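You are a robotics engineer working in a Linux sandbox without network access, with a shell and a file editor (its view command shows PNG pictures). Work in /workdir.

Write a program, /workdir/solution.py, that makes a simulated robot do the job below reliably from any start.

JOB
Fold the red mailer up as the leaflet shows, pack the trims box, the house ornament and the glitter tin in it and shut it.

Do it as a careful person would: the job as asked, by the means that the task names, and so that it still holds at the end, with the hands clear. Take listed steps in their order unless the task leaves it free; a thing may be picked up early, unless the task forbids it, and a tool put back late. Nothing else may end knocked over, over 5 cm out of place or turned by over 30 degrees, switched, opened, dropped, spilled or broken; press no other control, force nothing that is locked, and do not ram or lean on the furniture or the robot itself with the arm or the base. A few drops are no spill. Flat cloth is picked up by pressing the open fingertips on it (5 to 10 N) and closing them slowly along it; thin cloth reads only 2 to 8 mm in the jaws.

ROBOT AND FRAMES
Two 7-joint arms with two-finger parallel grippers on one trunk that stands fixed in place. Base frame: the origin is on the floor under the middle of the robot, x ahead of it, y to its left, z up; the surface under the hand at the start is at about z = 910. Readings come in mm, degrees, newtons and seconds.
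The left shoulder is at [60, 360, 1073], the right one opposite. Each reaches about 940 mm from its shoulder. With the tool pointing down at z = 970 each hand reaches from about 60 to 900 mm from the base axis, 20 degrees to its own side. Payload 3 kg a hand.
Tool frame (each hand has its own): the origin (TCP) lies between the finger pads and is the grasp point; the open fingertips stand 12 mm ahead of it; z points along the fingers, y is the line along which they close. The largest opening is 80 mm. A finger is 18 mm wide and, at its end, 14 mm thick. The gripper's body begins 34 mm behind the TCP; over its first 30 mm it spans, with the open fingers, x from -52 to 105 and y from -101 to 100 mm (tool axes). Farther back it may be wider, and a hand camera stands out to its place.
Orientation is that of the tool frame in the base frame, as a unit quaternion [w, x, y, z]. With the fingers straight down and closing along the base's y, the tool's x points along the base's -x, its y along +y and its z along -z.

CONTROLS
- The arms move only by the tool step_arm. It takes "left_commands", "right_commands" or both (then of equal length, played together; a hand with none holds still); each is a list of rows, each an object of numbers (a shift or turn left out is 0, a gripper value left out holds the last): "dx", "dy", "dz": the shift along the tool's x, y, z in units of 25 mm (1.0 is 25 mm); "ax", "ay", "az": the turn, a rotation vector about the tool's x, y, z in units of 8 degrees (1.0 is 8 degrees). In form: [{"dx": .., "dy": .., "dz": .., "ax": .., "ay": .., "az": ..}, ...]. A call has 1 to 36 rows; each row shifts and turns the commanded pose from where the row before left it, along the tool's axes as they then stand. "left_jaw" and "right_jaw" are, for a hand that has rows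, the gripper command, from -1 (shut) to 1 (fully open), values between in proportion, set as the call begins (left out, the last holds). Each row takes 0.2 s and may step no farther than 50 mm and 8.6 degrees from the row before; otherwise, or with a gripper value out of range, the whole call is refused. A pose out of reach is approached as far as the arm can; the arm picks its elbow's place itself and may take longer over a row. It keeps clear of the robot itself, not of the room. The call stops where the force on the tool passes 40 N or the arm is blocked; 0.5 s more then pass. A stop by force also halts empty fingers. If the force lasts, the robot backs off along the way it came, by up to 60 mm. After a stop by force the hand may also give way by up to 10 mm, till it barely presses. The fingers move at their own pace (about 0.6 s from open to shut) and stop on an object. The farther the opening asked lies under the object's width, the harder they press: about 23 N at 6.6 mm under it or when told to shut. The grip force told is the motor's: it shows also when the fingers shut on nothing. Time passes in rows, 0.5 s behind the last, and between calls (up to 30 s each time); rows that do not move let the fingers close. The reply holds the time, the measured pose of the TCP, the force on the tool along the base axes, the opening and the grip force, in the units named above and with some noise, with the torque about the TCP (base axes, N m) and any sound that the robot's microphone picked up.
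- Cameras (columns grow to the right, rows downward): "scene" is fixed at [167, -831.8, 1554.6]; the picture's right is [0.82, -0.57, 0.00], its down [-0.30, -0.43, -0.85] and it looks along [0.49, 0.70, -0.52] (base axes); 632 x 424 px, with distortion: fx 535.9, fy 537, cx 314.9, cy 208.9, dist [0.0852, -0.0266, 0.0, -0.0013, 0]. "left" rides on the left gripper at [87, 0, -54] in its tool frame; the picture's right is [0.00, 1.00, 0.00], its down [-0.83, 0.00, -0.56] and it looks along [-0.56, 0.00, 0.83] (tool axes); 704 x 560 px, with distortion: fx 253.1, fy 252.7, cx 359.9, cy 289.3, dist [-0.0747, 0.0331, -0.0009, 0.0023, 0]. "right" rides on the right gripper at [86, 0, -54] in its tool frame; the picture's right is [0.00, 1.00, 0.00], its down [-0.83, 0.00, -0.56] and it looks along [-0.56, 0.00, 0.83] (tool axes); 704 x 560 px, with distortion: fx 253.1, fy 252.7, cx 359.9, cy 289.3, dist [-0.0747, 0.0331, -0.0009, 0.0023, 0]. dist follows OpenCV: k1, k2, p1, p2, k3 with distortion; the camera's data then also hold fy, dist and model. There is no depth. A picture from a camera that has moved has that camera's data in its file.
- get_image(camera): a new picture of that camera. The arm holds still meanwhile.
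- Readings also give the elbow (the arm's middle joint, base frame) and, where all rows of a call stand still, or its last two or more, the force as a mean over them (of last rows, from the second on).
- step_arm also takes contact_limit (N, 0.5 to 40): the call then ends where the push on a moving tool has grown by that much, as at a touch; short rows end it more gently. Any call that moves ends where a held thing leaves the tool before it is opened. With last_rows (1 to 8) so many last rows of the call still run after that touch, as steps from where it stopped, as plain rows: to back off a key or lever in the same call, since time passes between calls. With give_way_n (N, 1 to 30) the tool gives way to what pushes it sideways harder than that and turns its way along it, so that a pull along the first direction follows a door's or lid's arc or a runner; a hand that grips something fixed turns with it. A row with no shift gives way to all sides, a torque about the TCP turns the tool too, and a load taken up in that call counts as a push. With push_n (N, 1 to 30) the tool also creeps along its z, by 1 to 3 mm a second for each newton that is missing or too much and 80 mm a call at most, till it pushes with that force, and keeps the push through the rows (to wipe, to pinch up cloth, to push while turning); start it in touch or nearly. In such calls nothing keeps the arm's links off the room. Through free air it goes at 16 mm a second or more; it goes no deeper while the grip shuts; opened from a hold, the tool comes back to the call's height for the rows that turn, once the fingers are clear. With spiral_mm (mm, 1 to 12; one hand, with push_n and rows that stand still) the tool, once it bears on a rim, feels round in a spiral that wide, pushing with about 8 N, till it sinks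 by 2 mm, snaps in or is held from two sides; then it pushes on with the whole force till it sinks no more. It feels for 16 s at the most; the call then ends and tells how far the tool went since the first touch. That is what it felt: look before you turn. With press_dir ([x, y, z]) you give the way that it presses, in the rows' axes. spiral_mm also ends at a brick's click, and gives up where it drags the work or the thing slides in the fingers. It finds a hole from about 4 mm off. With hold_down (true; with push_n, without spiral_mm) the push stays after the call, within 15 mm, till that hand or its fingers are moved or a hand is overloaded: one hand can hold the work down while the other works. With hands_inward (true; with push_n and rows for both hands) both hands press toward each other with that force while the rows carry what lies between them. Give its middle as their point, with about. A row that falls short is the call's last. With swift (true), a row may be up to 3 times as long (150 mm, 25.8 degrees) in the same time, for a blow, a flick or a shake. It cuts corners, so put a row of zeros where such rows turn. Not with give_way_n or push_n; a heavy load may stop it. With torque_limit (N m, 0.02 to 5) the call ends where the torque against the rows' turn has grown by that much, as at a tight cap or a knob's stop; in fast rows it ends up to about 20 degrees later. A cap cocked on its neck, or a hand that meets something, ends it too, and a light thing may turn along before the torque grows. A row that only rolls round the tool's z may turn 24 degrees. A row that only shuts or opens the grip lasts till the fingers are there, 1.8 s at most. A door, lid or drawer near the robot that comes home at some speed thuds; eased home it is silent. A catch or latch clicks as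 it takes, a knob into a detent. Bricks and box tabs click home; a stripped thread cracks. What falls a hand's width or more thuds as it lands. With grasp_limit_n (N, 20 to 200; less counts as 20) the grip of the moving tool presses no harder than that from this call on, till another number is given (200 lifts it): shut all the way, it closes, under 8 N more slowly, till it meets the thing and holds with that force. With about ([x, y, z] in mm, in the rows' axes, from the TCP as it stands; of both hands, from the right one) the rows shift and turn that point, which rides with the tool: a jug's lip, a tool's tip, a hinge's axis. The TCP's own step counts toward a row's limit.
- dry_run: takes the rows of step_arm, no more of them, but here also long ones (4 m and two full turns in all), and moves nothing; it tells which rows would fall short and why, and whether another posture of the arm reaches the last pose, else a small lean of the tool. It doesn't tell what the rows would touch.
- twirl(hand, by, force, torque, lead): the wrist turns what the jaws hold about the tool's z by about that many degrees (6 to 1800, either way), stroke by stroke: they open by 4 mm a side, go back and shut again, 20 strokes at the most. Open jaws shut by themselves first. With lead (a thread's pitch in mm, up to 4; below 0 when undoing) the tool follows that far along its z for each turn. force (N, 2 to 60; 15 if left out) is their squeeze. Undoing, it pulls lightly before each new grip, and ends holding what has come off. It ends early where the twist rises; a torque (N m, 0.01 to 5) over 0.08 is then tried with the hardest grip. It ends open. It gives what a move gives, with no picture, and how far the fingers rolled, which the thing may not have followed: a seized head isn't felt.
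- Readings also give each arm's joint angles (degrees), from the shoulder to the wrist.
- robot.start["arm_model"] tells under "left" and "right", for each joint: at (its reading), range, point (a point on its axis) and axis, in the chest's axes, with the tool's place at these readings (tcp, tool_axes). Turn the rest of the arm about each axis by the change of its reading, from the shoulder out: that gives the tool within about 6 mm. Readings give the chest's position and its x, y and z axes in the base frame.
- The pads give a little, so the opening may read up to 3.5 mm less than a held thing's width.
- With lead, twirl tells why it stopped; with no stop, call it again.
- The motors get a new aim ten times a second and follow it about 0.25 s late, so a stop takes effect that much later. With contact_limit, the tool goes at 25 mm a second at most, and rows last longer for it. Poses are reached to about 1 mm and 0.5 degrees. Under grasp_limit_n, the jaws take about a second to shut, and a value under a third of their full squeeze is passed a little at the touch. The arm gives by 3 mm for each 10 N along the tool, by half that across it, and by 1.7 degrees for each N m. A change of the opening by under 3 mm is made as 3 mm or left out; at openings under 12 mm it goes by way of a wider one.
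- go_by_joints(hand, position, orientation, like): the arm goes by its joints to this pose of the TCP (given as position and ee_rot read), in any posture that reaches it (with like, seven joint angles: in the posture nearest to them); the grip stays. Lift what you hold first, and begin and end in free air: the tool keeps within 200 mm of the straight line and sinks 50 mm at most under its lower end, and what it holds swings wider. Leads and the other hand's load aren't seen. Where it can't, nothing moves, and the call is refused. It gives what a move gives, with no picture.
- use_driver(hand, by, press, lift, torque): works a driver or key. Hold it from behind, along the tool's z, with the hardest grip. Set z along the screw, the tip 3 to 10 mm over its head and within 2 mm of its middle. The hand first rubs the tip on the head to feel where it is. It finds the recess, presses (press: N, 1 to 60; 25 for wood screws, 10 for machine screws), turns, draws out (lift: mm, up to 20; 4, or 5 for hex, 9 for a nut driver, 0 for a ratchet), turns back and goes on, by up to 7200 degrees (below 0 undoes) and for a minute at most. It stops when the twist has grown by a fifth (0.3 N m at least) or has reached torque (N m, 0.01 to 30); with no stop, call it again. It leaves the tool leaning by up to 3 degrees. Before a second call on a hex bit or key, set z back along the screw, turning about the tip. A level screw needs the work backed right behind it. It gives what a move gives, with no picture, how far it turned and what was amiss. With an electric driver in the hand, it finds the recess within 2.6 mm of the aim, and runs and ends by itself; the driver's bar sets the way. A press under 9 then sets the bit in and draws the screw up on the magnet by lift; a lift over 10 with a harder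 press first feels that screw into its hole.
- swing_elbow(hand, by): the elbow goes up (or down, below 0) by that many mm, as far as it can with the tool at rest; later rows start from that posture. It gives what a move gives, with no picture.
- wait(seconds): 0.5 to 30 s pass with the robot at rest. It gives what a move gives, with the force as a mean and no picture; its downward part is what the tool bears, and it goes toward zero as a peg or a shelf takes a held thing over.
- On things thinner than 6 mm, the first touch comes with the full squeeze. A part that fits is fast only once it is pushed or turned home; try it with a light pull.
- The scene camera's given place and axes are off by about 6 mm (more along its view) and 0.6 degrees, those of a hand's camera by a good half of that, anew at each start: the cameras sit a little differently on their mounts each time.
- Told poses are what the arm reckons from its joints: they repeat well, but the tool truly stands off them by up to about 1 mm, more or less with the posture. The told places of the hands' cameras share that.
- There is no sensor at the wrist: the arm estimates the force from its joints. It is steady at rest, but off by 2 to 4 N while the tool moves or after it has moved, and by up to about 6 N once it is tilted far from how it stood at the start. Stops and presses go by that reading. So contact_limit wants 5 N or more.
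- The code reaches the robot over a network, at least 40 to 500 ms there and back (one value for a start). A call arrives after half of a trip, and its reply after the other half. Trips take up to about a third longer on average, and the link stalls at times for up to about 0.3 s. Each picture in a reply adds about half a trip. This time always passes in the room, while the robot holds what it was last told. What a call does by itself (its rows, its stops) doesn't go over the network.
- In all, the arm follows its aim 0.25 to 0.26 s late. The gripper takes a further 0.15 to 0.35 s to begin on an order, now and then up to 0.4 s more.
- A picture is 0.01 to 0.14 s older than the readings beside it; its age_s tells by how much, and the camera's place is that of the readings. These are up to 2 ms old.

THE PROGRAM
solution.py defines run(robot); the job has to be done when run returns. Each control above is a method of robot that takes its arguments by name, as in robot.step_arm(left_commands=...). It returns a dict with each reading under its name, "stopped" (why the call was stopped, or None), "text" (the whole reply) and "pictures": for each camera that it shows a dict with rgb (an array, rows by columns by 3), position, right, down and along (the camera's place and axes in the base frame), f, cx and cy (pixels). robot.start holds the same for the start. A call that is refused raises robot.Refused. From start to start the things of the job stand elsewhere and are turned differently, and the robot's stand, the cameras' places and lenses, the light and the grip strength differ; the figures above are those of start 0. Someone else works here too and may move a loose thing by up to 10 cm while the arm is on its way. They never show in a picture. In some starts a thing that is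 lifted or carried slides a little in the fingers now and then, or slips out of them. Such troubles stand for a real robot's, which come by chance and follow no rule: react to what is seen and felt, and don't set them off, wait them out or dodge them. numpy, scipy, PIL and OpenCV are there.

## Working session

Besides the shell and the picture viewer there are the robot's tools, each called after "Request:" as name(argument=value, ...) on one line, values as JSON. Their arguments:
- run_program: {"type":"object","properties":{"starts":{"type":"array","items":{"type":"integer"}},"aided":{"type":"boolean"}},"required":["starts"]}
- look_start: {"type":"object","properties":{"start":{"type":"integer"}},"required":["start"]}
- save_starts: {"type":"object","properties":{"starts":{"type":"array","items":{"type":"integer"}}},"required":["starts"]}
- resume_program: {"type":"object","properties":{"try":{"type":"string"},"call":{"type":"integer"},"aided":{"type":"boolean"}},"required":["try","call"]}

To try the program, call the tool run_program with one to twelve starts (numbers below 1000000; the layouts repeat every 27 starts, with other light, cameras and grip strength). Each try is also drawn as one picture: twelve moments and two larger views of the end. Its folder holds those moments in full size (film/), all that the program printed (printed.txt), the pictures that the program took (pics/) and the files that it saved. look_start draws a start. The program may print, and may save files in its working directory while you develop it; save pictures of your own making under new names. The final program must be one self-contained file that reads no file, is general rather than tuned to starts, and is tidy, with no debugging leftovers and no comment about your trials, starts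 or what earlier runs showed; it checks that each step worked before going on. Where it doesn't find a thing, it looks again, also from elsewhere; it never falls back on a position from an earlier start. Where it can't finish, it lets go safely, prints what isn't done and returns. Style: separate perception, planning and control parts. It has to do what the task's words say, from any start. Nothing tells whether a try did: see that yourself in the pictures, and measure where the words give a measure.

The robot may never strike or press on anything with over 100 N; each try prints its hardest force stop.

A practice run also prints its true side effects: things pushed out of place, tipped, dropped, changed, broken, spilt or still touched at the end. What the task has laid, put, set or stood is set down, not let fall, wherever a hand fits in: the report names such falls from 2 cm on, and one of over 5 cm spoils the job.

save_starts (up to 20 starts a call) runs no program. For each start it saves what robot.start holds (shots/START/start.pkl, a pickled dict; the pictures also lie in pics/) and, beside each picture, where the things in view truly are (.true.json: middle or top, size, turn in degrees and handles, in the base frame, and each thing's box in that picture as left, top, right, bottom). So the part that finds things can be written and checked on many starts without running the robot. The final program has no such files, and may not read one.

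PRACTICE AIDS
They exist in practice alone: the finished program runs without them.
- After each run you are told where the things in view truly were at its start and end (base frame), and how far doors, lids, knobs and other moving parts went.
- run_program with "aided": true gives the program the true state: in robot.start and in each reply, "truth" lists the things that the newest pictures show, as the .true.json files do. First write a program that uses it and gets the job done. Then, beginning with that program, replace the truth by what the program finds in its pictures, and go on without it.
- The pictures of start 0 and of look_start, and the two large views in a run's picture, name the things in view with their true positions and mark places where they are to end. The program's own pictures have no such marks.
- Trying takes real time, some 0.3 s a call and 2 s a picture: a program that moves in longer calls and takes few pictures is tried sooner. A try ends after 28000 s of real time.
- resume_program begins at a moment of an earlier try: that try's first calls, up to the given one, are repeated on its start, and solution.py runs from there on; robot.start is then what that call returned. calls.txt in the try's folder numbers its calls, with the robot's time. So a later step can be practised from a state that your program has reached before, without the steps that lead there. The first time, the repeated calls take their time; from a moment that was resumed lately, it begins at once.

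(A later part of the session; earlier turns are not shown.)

```bash
cd /workdir && ls && wc -l src/*.py && cat dev.py && cat build.sh && cat last.sh && cat solution.py
```

```text
__pycache__
build.sh
dev.py
dv.py
ed.py
geo.py
last.sh
lay.py
lib.py
main.py
mock.py
mock2.py
mont.py
pics
runs
s2.pkl
seq.py
shots
solution.py
src
start0
t1.py
t10.py
t11.py
t12.py
t13.py
t14.py
t2.py
t3.py
t4.py
t5.py
t6.py
t7.py
t8.py
t9.py
view
  210 src/p1_model.py
  272 src/p2_see.py
  167 src/p3_things.py
   71 src/p3_world.py
  168 src/p4_poses.py
  218 src/p4_room.py
  203 src/p5_control.py
  276 src/p6_job.py
  284 src/p7_fold.py
   23 src/p8_run.py
 1892 total
"""dev wrapper: logs estimates against truth, saves the job at each step"""
import sys,pickle,traceback,glob,time
sys.path.insert(0,'/workdir')
import main; from main import *
np.set_printoptions(precision=1,suppress=True,linewidth=200)
F=[]
def log(*a):
    if not F: F.append(open('log.txt','w'))
    print(*a,file=F[0],flush=True)
def where():
    f=[x for x in traceback.extract_stack() if x.filename.endswith('main.py') and x.name not in('move','go','go_both','<listcomp>','set_jaws','attempt')]
    return '>'.join(x.name for x in f[-2:])+':%d'%f[-1].lineno if f else ''
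short=lambda n:''.join(w[0] for w in n.split())
class Proxy:
    def __init__(s,r,n=0): s.r=r; s.n=n; s.Refused=r.Refused; s.start=r.start; s.tr={}; s.raw=[(c,p,{k:v for k,v in r.start.items() if k!='pictures'}) for c,p in r.start.get('pictures',{}).items()]; s.last=r.start; s.all=[]; s.note(r.start)
    def note(s,x):
        for t in x.get('truth') or []: s.tr[t['name']]={**t,'n':s.n}; s.all.append(t)
    def dry_run(s,**k):
        x=s.r.dry_run(**k); s.n+=1
        if not x['text'].startswith('every row'): log('  #%d DRY'%s.n,where(),x['text'][:230].replace('\n',' '))
        return x
    def get_image(s,**k):
        x=s.r.get_image(**k); s.n+=1; s.note(x)
        if s.raw is not None: s.raw.append((k['camera'],x['pictures'][k['camera']],{a:b for a,b in s.last.items() if a!='pictures'}))
        return x
    def step_arm(s,**k):
        x=s.last=s.r.step_arm(**k); s.n+=1; s.note(x); H=[h for h in SIDES if h+'_commands' in k]
        ang=' '.join(short(t['name'][11:])+'=%d'%t['now'] for t in x.get('truth') or [] if 'now' in t and 'mailer' in t['name'] and abs(t['now'])>1.5)
        heard=[l for l in x['text'].splitlines() if l.startswith('heard')]
        log('  .#%d t=%.0f'%(s.n,x['t']),where(),*['%s p%s F%s w%.1f'%(h[0],np.round(x[h+'_position']).astype(int),np.round(x[h+'_force']).astype(int),x[h+'_gripper_width']) for h in H],ang)
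        if x['stopped'] or heard: log('  #%d'%s.n,where(),(x['stopped'] or '')[:110],*heard)
        return x
    def __getattr__(s,name):
        def f(**k): x=getattr(s.r,name)(**k); s.n+=1; s.note(x); return x
        return f
def start(robot,first=0,last=99,src=None,patch=None):
    job=Job(robot); n=0
    if src:
        d=pickle.load(open('/workdir/runs/%s/job%d.pkl'%(src,first),'rb')); n=d.pop('n'); job.__dict__.update(d); job.arms.reading=robot.start
    p=job.arms.robot=Proxy(robot,n); p.raw=None if src else p.raw; W=World
    def report(self,tag):
        st=self.state; m=p.tr.get('red mailer'); o=[]
        for name in CREASES:
            t=p.tr.get('red mailer '+{'front':'front wall','back':'back wall','tuck':'tuck flap'}.get(name,name.replace('outer','outer wall').replace('inner','inner wall').replace('top','wall top').replace('wing','lid wing')))
            if t and p.n-t['n']<4 and (abs(t['now']-st[name])>2.5 or abs(t['now'])>15 and abs(t['now']-90)>1.5): o.append('%s=%d%+.0f'%(short(name),t['now'],st[name]-t['now']))
            elif not t and abs(st[name])>15: o.append('%s~%d'%(short(name),st[name]))
        log(' #%d'%p.n,tag,'%.2f'%getattr(self,'share',0),np.round([st['x'],st['y'],st['yaw']]).astype(int),'err',np.array([st['x']-m['centre'][0],st['y']-m['centre'][1],wrap(st['yaw']-m['yaw'])]) if m else '',*o)
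    def hook(cls,name,after):
        g=getattr(cls,name)
        def f(self,*a,**k): r=g(self,*a,**k); after(self,r,*a); return r
        setattr(cls,name,f)
    def thing(self,r,views,name):
        t=p.tr.get(name); P=self.things[name]
        log(' #%d'%p.n,name,r,np.round([*P[:2,3],yaw_of(P)]).astype(int),'err',(np.r_[P[:3,3]+[0,0,9]-t['centre'],wrap(yaw_of(P)-t['yaw'],180)],t['tilt']) if t else '', apply(inverse(self.mailer),t['centre']) if t else '')
    hook(W,'track',lambda self,r,*a:report(self,where().split(':')[0])); hook(W,'calibrate',lambda self,r,*a:report(self,'calibrate')); hook(W,'track_thing',thing)
    hook(Layout,'feel_load',lambda self,r,h,name,g:log(' #%d load'%p.n,name,(g@inverse(r))[:3,3],rotation_between(np.eye(4),g@inverse(r))))
    if patch: patch(job)
    for i,(name,step) in enumerate(job.steps()):
        if i<first: continue
        job.arms.robot=None; pickle.dump({**job.__dict__,'n':p.n},open('job%d.pkl'%i,'wb')); job.arms.robot=p
        if i>=last: break
        log('== %d %s call %d t=%.0f'%(i,name,p.n,job.arms.reading['t']))
        try: ok=job.attempt(name,step)
        except Exception: log(traceback.format_exc()); raise
        if i==0 and p.raw: pickle.dump((p.raw,p.all),open('survey.pkl','wb')); p.raw=None
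        if not ok: log('== FAILED',name); return job
    log('== END call %d t=%.0f'%(p.n,job.arms.reading['t']))
    return job
cd /workdir; cat src/p?_*.py > main.py
# bash last.sh RUN [tail] [pattern]: the log without single moves
for d in /workdir/runs/$1*; do echo "-- $(basename $d) $(grep -a '^Trying' $d/printed.txt | cut -c1-150 | tr '\n' ' ')"; grep -v '^  \.#' $d/log.txt | grep -E "${3:-.}" | tail -n ${2:-200} | cut -c1-${W:-190}; done
import sys; sys.path.insert(0,'/workdir')
import dev
def run(robot): dev.start(robot)
```

```bash
cd /workdir && cat src/p1_model.py src/p2_see.py
```

```text
"""Fold a roll-end mailer, pack three things in it and shut it, with two arms.

Lengths are in mm, angles in degrees, poses are 4 x 4 matrices. The mailer's frame has its origin
under the middle of the base panel, with u (x) to the right, v (y) toward the lid and z up.
The parts of this file: models, perception, planning, control and the job's steps.
"""
import itertools
import re
from functools import partial

import cv2
import numpy as np
from scipy import ndimage
from scipy.spatial.transform import Rotation

SIDES = {"right": 1, "left": -1}


class Trouble(Exception):
    """A step did not go as planned."""


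# =================================================================================================
# Models: poses, the mailer, the things and the hand
# =================================================================================================

def sin(angle):
    return np.sin(np.radians(angle))


def cos(angle):
    return np.cos(np.radians(angle))


def bearing(x, y):
    return np.degrees(np.arctan2(y, x))


def wrap(angle, period=360):
    return (angle + period / 2) % period - period / 2


def shift(x=0.0, y=0.0, z=0.0):
    pose = np.eye(4)
    pose[:3, 3] = x, y, z
    return pose


def turn(axis, angle, about=(0, 0, 0)):
    """A turn about the line along "x", "y" or "z" through the given point."""
    i, j = {"x": (1, 2), "y": (2, 0), "z": (0, 1)}[axis]
    pose = np.eye(4)
    pose[i, i] = pose[j, j] = cos(angle)
    pose[j, i], pose[i, j] = sin(angle), -sin(angle)
    pose[:3, 3] = about - pose[:3, :3] @ about
    return pose


def make_pose(position, axes):
    pose = shift(*position)
    pose[:3, :3] = axes[:3, :3]
    return pose


def inverse(pose):
    return make_pose(-pose[:3, :3].T @ pose[:3, 3], pose[:3, :3].T)


def apply(pose, points):
    return np.asarray(points, float) @ pose[:3, :3].T + pose[:3, 3]


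def flat_pose(x, y, z, yaw):
    return shift(x, y, z) @ turn("z", yaw)


def yaw_of(pose):
    return bearing(pose[0, 0], pose[1, 0])


def mirrored(pose, side):
    """A tool pose written for the mailer's right side (1), on the given side."""
    return np.diag([side, 1.0, 1, 1]) @ pose @ np.diag([1.0, side, 1, 1])


def downward(azimuth, pitch=0.0, roll=0.0):
    """The hand pointing down, its camera toward the azimuth. Pitch leans its top toward the
    camera, roll leans it toward the tool's y."""
    return turn("z", azimuth) @ np.diag([1.0, -1, -1, 1]) @ turn("y", -pitch) @ turn("x", roll)


def pointing(z, x):
    """The hand with its fingers along z and its camera toward x."""
    return make_pose((0, 0, 0), np.column_stack([x, np.cross(z, x), z]))


def placed(point, axes, tool_point=(0, 0, 0)):
    """The tool pose with these axes that has its tool_point at the point."""
    return make_pose(point - axes[:3, :3] @ tool_point, axes)


def backed(pose, distance):
    return pose @ shift(z=-distance)


def raised(pose, height):
    return shift(z=height) @ pose


CARD = 3.0                                       # thickness; the creases lie in its middle
FRONT_V, BACK_V, LID_V, TUCK_V = -54.1, 54.1, 122.1, 226.0
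EAR_U, WING_U, OUTER_U, TOP_U, INNER_U, END_U = 94.9, 86.7, 98.3, 166.2, 173.1, 238.5
FRONT_HEIGHT = 67.3


def blank_panels():
    """name: (parent, the crease's axis, its place, its sense, outline) of the flat blank."""
    def strip(u, v0, v1):
        return [(-u, v0), (u, v0), (u, v1), (-u, v1)]

    panels = {
        "base": (None, "x", 0, 0, strip(OUTER_U, FRONT_V, BACK_V)),
        "front": ("base", "x", FRONT_V, -1, strip(EAR_U, FRONT_V - FRONT_HEIGHT, FRONT_V)),
        "back": ("base", "x", BACK_V, 1, strip(EAR_U, BACK_V, LID_V)),
        "lid": ("back", "x", LID_V, 1, strip(WING_U, LID_V, TUCK_V)),
        "tuck": ("lid", "x", TUCK_V, 1, [(-82, TUCK_V), (82, TUCK_V), (82, 270), (76, 281),
                                         (65, 286.6), (-65, 286.6), (-76, 281), (-82, 270)]),
    }
    ear = [(EAR_U, 57), (144.3, 57), (144.3, 103.7), (118, 118.2), (EAR_U, 119.3)]
    flaps = {
        "front ear": ("front", EAR_U, [(u, -v) for u, v in ear]),
        "back ear": ("back", EAR_U, ear),
        "wing": ("lid", WING_U, [(WING_U, 123), (105, 127.6), (123, 140), (136, 153.5), (145.3, 168.5),
                                 (145.3, 198), (WING_U, 219.3)]),
        "outer": ("base", OUTER_U, [(OUTER_U, -55.4), (TOP_U, -55.4), (TOP_U, 55.4),
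                                    (OUTER_U, 55.4)]),
        "top": ("outer", TOP_U, [(TOP_U, -51.4), (INNER_U, -51.4), (INNER_U, 51.4), (TOP_U, 51.4)]),
        "inner": ("top", INNER_U, [(INNER_U, -51.4), (END_U, -47.9), (END_U, 47.9), (INNER_U, 51.4)]),
    }
    for (side, sign), (name, (parent, u, outline)) in itertools.product(SIDES.items(), flaps.items()):
        parent = f"{side} {parent}" if parent in flaps else parent
        panels[f"{side} {name}"] = (parent, "y", sign * u, -sign, [(sign * a, b) for a, b in outline])
    return panels


PANELS = blank_panels()
CREASES = list(PANELS)[1:]


def crease_turn(name, angle):
    """How a panel moves against its parent when its crease is folded by the angle."""
    _, axis, place, sense, _ = PANELS[name]
    about = (0, place, CARD / 2) if axis == "x" else (place, 0, CARD / 2)
    return turn(axis, sense * angle, about)


def mailer_pose(state):
    return flat_pose(state["x"], state["y"], state["z"], state["yaw"])


def panel_poses(state):
    """The poses of all panels, from a state that holds x, y, z, yaw and the creases' angles."""
    poses = {"base": mailer_pose(state)}
    for name in CREASES:
        poses[name] = poses[PANELS[name][0]] @ crease_turn(name, state[name])
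    return np.array(list(poses.values()))


THING_HEIGHT = 18.0
THINGS = {                                       # outlines seen from above; the width is along x
    "trims box": [(-25, -40), (25, -40), (25, 40), (-25, 40)],
    "house ornament": [(-25, -37.5), (25, -37.5), (25, 12.5), (0, 37.5), (-25, 12.5)],
    "glitter tin": [(26 * cos(a), 26 * sin(a)) for a in range(0, 360, 20)],
}

TIP = 12.0                                       # the fingertips stand this far ahead of the TCP
FINGER = 14.0                                    # a fingertip's thickness
HALF_FINGER = 9.0                                # half of its width
OPEN = 80.0
WRIST = 220.0                                    # the wrist lies this far behind the TCP


def corners(xs, ys, zs):
    return list(itertools.product(xs, ys, zs))


def hand_parts(opening):
    """The gripper as convex parts, each given by its corners in the tool frame."""
    parts = [
        corners((-19, 19), (-101, 101), (-34,)) + corners((-26, 26), (-98, 98), (-100,)),
        corners((-34, 34), (-90, 90), (-105, -150)),
        corners((-52, -26), (-17, 17), (-45, -82)),
        [(x, y, z) for x, z in ((78, -61), (96, -48), (110, -69), (91, -83)) for y in (-14, 14)],
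        [(x, y, z) for x, z in ((26, -90), (26, -102), (82, -66), (86, -78)) for y in (-6, 6)],
        [(45 * cos(a), 45 * sin(a), z) for a in range(0, 360, 45) for z in (-105, -WRIST - 50)],
    ]
    for s in (1, -1):
        pad, back = s * opening / 2, s * (opening / 2 + FINGER)
        waist = corners((-HALF_FINGER, HALF_FINGER), (pad, back), (-8,))
        parts.append(waist + corners((-HALF_FINGER, HALF_FINGER), (pad, back), (TIP,)))
        parts.append(waist + corners((-10.5, 10.5), (pad + 2 * s, back + 12 * s), (-34,)))
    return [np.array(part, float) for part in parts]


def wire_points(part, count):
    """Points on the lines between all the corners of a convex part."""
    first, second = np.triu_indices(len(part), 1)
    share = np.linspace(0, 1, count)[:, None, None]
    return (part[first] * share + part[second] * (1 - share)).reshape(-1, 3)


# =================================================================================================
# Perception
# =================================================================================================

MOUNT_KEYS = {camera: [f"{camera} mount {i}" for i in range(6)] for camera in (*SIDES, "scene")}


def sample(image, pixels):
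    """The image's values at (..., 2) pixel places; 0 outside of it."""
    flat = np.clip(pixels, -9, 9999).reshape(-1, pixels.shape[-2], 2).astype(np.float32)
    values = cv2.remap(image, flat, None, cv2.INTER_LINEAR, borderValue=0)
    return values.reshape(pixels.shape[:-1] + image.shape[2:])


class View:
    """A picture without its distortion, with what in it is red and what the robot hides."""

    def __init__(self, camera, picture, hands):
        """hands: name: (pose, opening, elbow) at the time of the picture."""
        self.camera = camera
        self.focal = np.array([picture["f"], picture.get("fy", picture["f"])])
        self.centre = np.array([picture["cx"], picture["cy"]])
        axes = np.column_stack([picture[key] for key in ("right", "down", "along")])
        self.told = make_pose(picture["position"], Rotation.from_matrix(axes).as_matrix())
        lens = np.diag([*self.focal, 1.0])
        lens[:2, 2] = self.centre
        distortion = np.array(picture.get("dist", np.zeros(5)), float)
        rgb = np.asarray(picture["rgb"], np.float32)
        self.rgb = cv2.GaussianBlur(cv2.undistort(rgb, lens, distortion), (0, 0), 0.6)
        covered = cv2.undistort(np.ones(rgb.shape[:2], np.float32), lens, distortion) > 0.99
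        shown = (covered & ~self._robot_mask(hands)).astype(np.uint8)
        self.shown = cv2.erode(shown, np.ones((7, 7)), borderValue=0).astype(np.float32)
        r, g, b = cv2.split(self.rgb)
        self.red_level = np.maximum(np.minimum(r - g, r - 2 * g + b), 0)
        self.red = np.clip((self.red_level / (r + 12) - 0.12) / 0.3, 0, 1)

    def pose(self, state):
        """The camera's pose, corrected by the mount errors that the state holds."""
        error = [state.get(key, 0.0) for key in MOUNT_KEYS[self.camera]]
        return self.told @ make_pose(error[:3], Rotation.from_rotvec(error[3:], True).as_matrix())

    def project(self, points, state):
        """Pixels of base frame points; those behind the camera land far outside."""
        local = apply(inverse(self.pose(state)), points)
        pixels = local[..., :2] / np.maximum(local[..., 2:], 1) * self.focal + self.centre
        return np.where(local[..., 2:] > 5, np.clip(pixels, -9000, 9000), -9000)

    def rays(self, pixels, state):
        local = np.concatenate([(pixels - self.centre) / self.focal, np.ones_like(pixels[:, :1])], 1)
        return local @ self.pose(state)[:3, :3].T

    def _robot_mask(self, hands):
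        mask = np.zeros(self.rgb.shape[:2], np.uint8)
        cube = np.array(corners((-55, 55), (-55, 55), (-55, 55)))
        for name, (pose, opening, elbow) in hands.items():
            parts = [apply(pose, part) for part in hand_parts(opening)]
            if name == self.camera:
                parts = parts[:1] + parts[6:]
            else:
                parts.append(np.vstack([apply(pose, (0, 0, -WRIST)) + cube, elbow + cube]))
            for part in parts:
                pixels = self.project(wire_points(part, 9), {})
                pixels = pixels[pixels[:, 0] > -9000]
                if len(pixels) > 2:
                    cv2.fillConvexPoly(mask, cv2.convexHull(pixels.astype(np.int32)), 1)
        margin = 5 if self.camera == "scene" else 17
        return cv2.dilate(mask, np.ones((margin, margin))) > 0


class Rims:
    """Points along the rims of all panels, and the panels' outlines as half planes."""

    def __init__(self, spacing=5.0):
        points, normals, panel, self.planes = [], [], [], []
        for index, (*_, outline) in enumerate(PANELS.values()):
            outline = np.array(outline, float)
            planes = []
            for a, b in zip(outline, np.roll(outline, -1, 0)):
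                length = np.linalg.norm(b - a)
                normal = np.array([b[1] - a[1], a[0] - b[0]]) / length
                normal *= np.sign(normal @ (a - outline.mean(0)))
                planes.append([*normal, -normal @ a])
                count = max(1, int(length / spacing))
                points += [a + (b - a) * (k + 0.5) / count for k in range(count)]
                normals += [normal] * count
                panel += [index] * count
            self.planes.append(np.array(planes))
        self.points, self.normals, self.panel = np.array(points), np.array(normals), np.array(panel)
        self.cut = np.array([not self._is_crease(p) for p in self.points])

    def _is_crease(self, point):
        return sum((planes[:, :2] @ point + planes[:, 2]).max() < 0.1 for planes in self.planes) > 1

    def depths(self, poses, eye, rays):
        """For each ray from the eye, how many ray lengths away it meets the nearest panel."""
        nearest = np.full(len(rays), np.inf)
        for pose, planes in zip(poses, self.planes):
            start, along = apply(inverse(pose), eye), rays @ pose[:3, :3]
            depth = (CARD * (start[2] > CARD / 2) - start[2]) / (along[:, 2] + 1e-9)
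            spot = start[:2] + depth[:, None] * along[:, :2]
            hit = (depth > 0) & ((spot @ planes[:, :2].T + planes[:, 2]).max(1) < 0)
            nearest = np.where(hit, np.minimum(nearest, depth), nearest)
        return nearest

    def contour(self, view, state):
        """The rim points at which red should end in this view: their panels, their places on
        these, their pixels and the outward directions there."""
        poses, eye = panel_poses(state), view.pose(state)[:3, 3]
        eyes = np.array([apply(inverse(pose), eye) for pose in poses])[self.panel]
        face = CARD * (eyes[:, 2] > CARD / 2)
        local = np.column_stack([self.points, face])

        def pixels_at(offset):
            return view.project(on_panels(poses, self.panel, local + offset), state)

        pixels = pixels_at(0)
        zero = np.zeros(len(local))
        along = pixels_at(np.column_stack([-self.normals[:, 1], self.normals[:, 0], zero])) - pixels
        out = along[:, ::-1] * (1, -1) / (np.linalg.norm(along, axis=1, keepdims=True) + 1e-9)
        out *= np.sign(((pixels_at(np.column_stack([self.normals, zero])) - pixels) * out).sum(1))[:, None]
        cut_width = ((pixels_at(np.column_stack([zero, zero, CARD - 2 * face])) - pixels) * out).sum(1)
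        rays = on_panels(poses, self.panel, local) - eye
        in_front = self.depths(poses, eye, rays) > 1 - 1.5 / np.linalg.norm(rays, axis=1)
        outside, inside = (np.isfinite(self.depths(poses, eye, view.rays(pixels + d * out, state)))
                           for d in (3, -3))
        standing = np.abs(poses[self.panel, 2, 2]) < 0.9
        use = in_front & inside & (~outside | (self.cut & standing & (cut_width > 1.5)))
        use &= sample(view.shown, pixels) > 0.99
        return self.panel[use], local[use], pixels[use], out[use]


def on_panels(poses, panel, local):
    return np.einsum("nij,nj->ni", poses[panel, :3, :3], local) + poses[panel, :3, 3]


RIMS = Rims()


def find_edges(level, soft, pixels, out, reach):
    """Searches along the outward lines for the places where a colour ends. soft says how surely a
    pixel has that colour, level how much of it. Gives the offsets in pixels, NaN where none."""
    steps = np.arange(-reach - 3, reach + 3.01, 0.5)
    line = pixels[:, None] + steps[None, :, None] * out[:, None]
    drop = -ndimage.gaussian_filter1d(sample(soft, line), 2.0, axis=1, order=1, mode="nearest")
    best = np.argmax(drop * np.exp(-(steps / reach) ** 2 / 2) * (np.abs(steps) <= reach), axis=1)
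    slope = np.maximum(-np.gradient(sample(level, line), axis=1), 0) ** 2
    slope *= np.abs(steps - steps[best][:, None]) <= 2.5
    offsets = slope @ steps / (slope.sum(1) + 1e-9)
    return np.where(drop[np.arange(len(best)), best] > 0.05, offsets, np.nan)


def solve(misses, state, prior, spread, scale, nudge=0.05):
    """A few robust Gauss-Newton steps on the keys of spread, which pulls them toward the prior."""
    state, keys = dict(state), list(spread)
    pull = np.array([1 / spread[key] ** 2 for key in keys])
    miss = misses(state)
    slopes = np.column_stack([(misses({**state, key: state[key] + nudge}) - miss) / nudge for key in keys])
    away = np.array([state[key] - prior[key] for key in keys])
    step = np.zeros(len(keys))
    for _ in range(6):
        weights = 0.3 / (1 + ((miss + slopes @ step) / scale) ** 2) ** 2 / scale ** 2
        normal = (slopes.T * weights) @ slopes + np.diag(pull)
        step = -np.linalg.solve(normal, (slopes.T * weights) @ miss + pull * away)
    state.update({key: state[key] + change for key, change in zip(keys, step)})
    return state, miss + slopes @ step


def fit_mailer(views, prior, spread, reaches=(14, 9, 6, 4, 3, 3)):
    """Fits the mailer's rims to the red in the views. Gives the state and the share of the rims
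    that was found where the state has them."""
    state, share = dict(prior), 0.0
    for reach in reaches:
        found, expected = [], 0
        for view in views:
            panel, local, pixels, out = RIMS.contour(view, state)
            expected += len(panel)
            if len(panel):
                offsets = find_edges(view.red_level, view.red, pixels, out, reach)
                edges = pixels + np.nan_to_num(offsets)[:, None] * out
                ok = np.isfinite(offsets) & (sample(view.shown, edges) > 0.99)
                found.append((view, panel[ok], local[ok], edges[ok], out[ok]))
        if sum(len(item[1]) for item in found) < 20:
            return state, 0.0

        def misses(guess):
            poses = panel_poses(guess)
            return np.concatenate([((view.project(on_panels(poses, panel, local), guess) - edges) * out).sum(1)
                                   for view, panel, local, edges, out in found])

        state, miss = solve(misses, state, prior, spread, max(reach / 2.5, 1.0))
        share = np.count_nonzero(np.abs(miss) < 1.5) / expected
    return state, share


class Overlap:
    """Scores states by how much red their panels cover, less what they cover that isn't red."""

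    SHRINK = 3

    def __init__(self, views):
        self.views = views
        self.gains = [((2 * view.red - 1) * view.shown)[::self.SHRINK, ::self.SHRINK] for view in views]
        self.outlines = [np.array([(u, v, CARD / 2) for u, v in panel[-1]]) for panel in PANELS.values()]
        self.breaks = np.cumsum([len(outline) for outline in self.outlines])[:-1]

    def __call__(self, state):
        points = np.vstack([apply(*pair) for pair in zip(panel_poses(state), self.outlines)])
        score = 0.0
        for view, gain in zip(self.views, self.gains):
            mask = np.zeros(gain.shape, np.uint8)
            for outline in np.split(view.project(points, state), self.breaks):
                if outline.min() > -9000:
                    cv2.fillConvexPoly(mask, np.int32(outline * 8 / self.SHRINK), 1, shift=3)
            score += gain[mask > 0].sum()
        return score

    def scan(self, state, **choices):
        """The best of all combinations of the choices, the first of them where several are equal."""
        options = ({**state, **dict(zip(choices, values))} for values in itertools.product(*choices.values()))
        return max(options, key=self)


class Grid:
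    """Cells on a level plane: rows go along the base's x, columns along its y."""

    def __init__(self, x_range, y_range, cell):
        self.cell, self.corner = cell, np.array([x_range[0], y_range[0]], float)
        self.x, self.y = np.meshgrid(np.arange(*x_range, cell), np.arange(*y_range, cell), indexing="ij")

    def index(self, points):
        return (np.asarray(points)[..., :2] - self.corner) / self.cell

    def place(self, index):
        return self.corner + np.asarray(index) * self.cell

    def points(self, z):
        return np.stack([self.x, self.y, np.full(self.x.shape, z)], -1)

    def pixels(self, view, z, state):
        return view.project(self.points(z), state)

    def cover(self, outlines):
        """The cells under convex outlines."""
        mask = np.zeros(self.x.shape, np.uint8)
        for outline in outlines:
            cv2.fillConvexPoly(mask, np.int32(self.index(outline)[:, ::-1] * 8), 1, shift=3)
        return mask > 0


def blank_outlines(pose):
    return [apply(pose, [(u, v, 0) for u, v in panel[-1]]) for panel in PANELS.values()]


def search_blank(views, state):
    """Looks for the flat blank anywhere in reach. Gives the state and the share of it seen red."""
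    grid = Grid((0, 1400), (-800, 900), 6.0)
    red, shown = np.zeros((2, *grid.x.shape), np.float32)
    for view in views:
        pixels = grid.pixels(view, state["z"] + CARD, state)
        red += sample(view.red * view.shown, pixels)
        shown += sample(view.shown, pixels)
    evidence = ((2 * red - shown) / np.maximum(shown, 1)).astype(np.float32)
    patch = Grid((-306, 307), (-306, 307), grid.cell)
    best = (-np.inf, state)
    for yaw in range(-180, 180, 4):
        shape = patch.cover(blank_outlines(turn("z", yaw))).astype(np.float32)
        scores = cv2.matchTemplate(evidence, shape, cv2.TM_CCORR) / shape.sum()
        x, y = grid.place(np.unravel_index(scores.argmax(), scores.shape)) - patch.corner
        best = max(best, (scores.max(), {**state, "x": x, "y": y, "yaw": yaw}), key=lambda b: b[0])
    return best[1], best[0]
```

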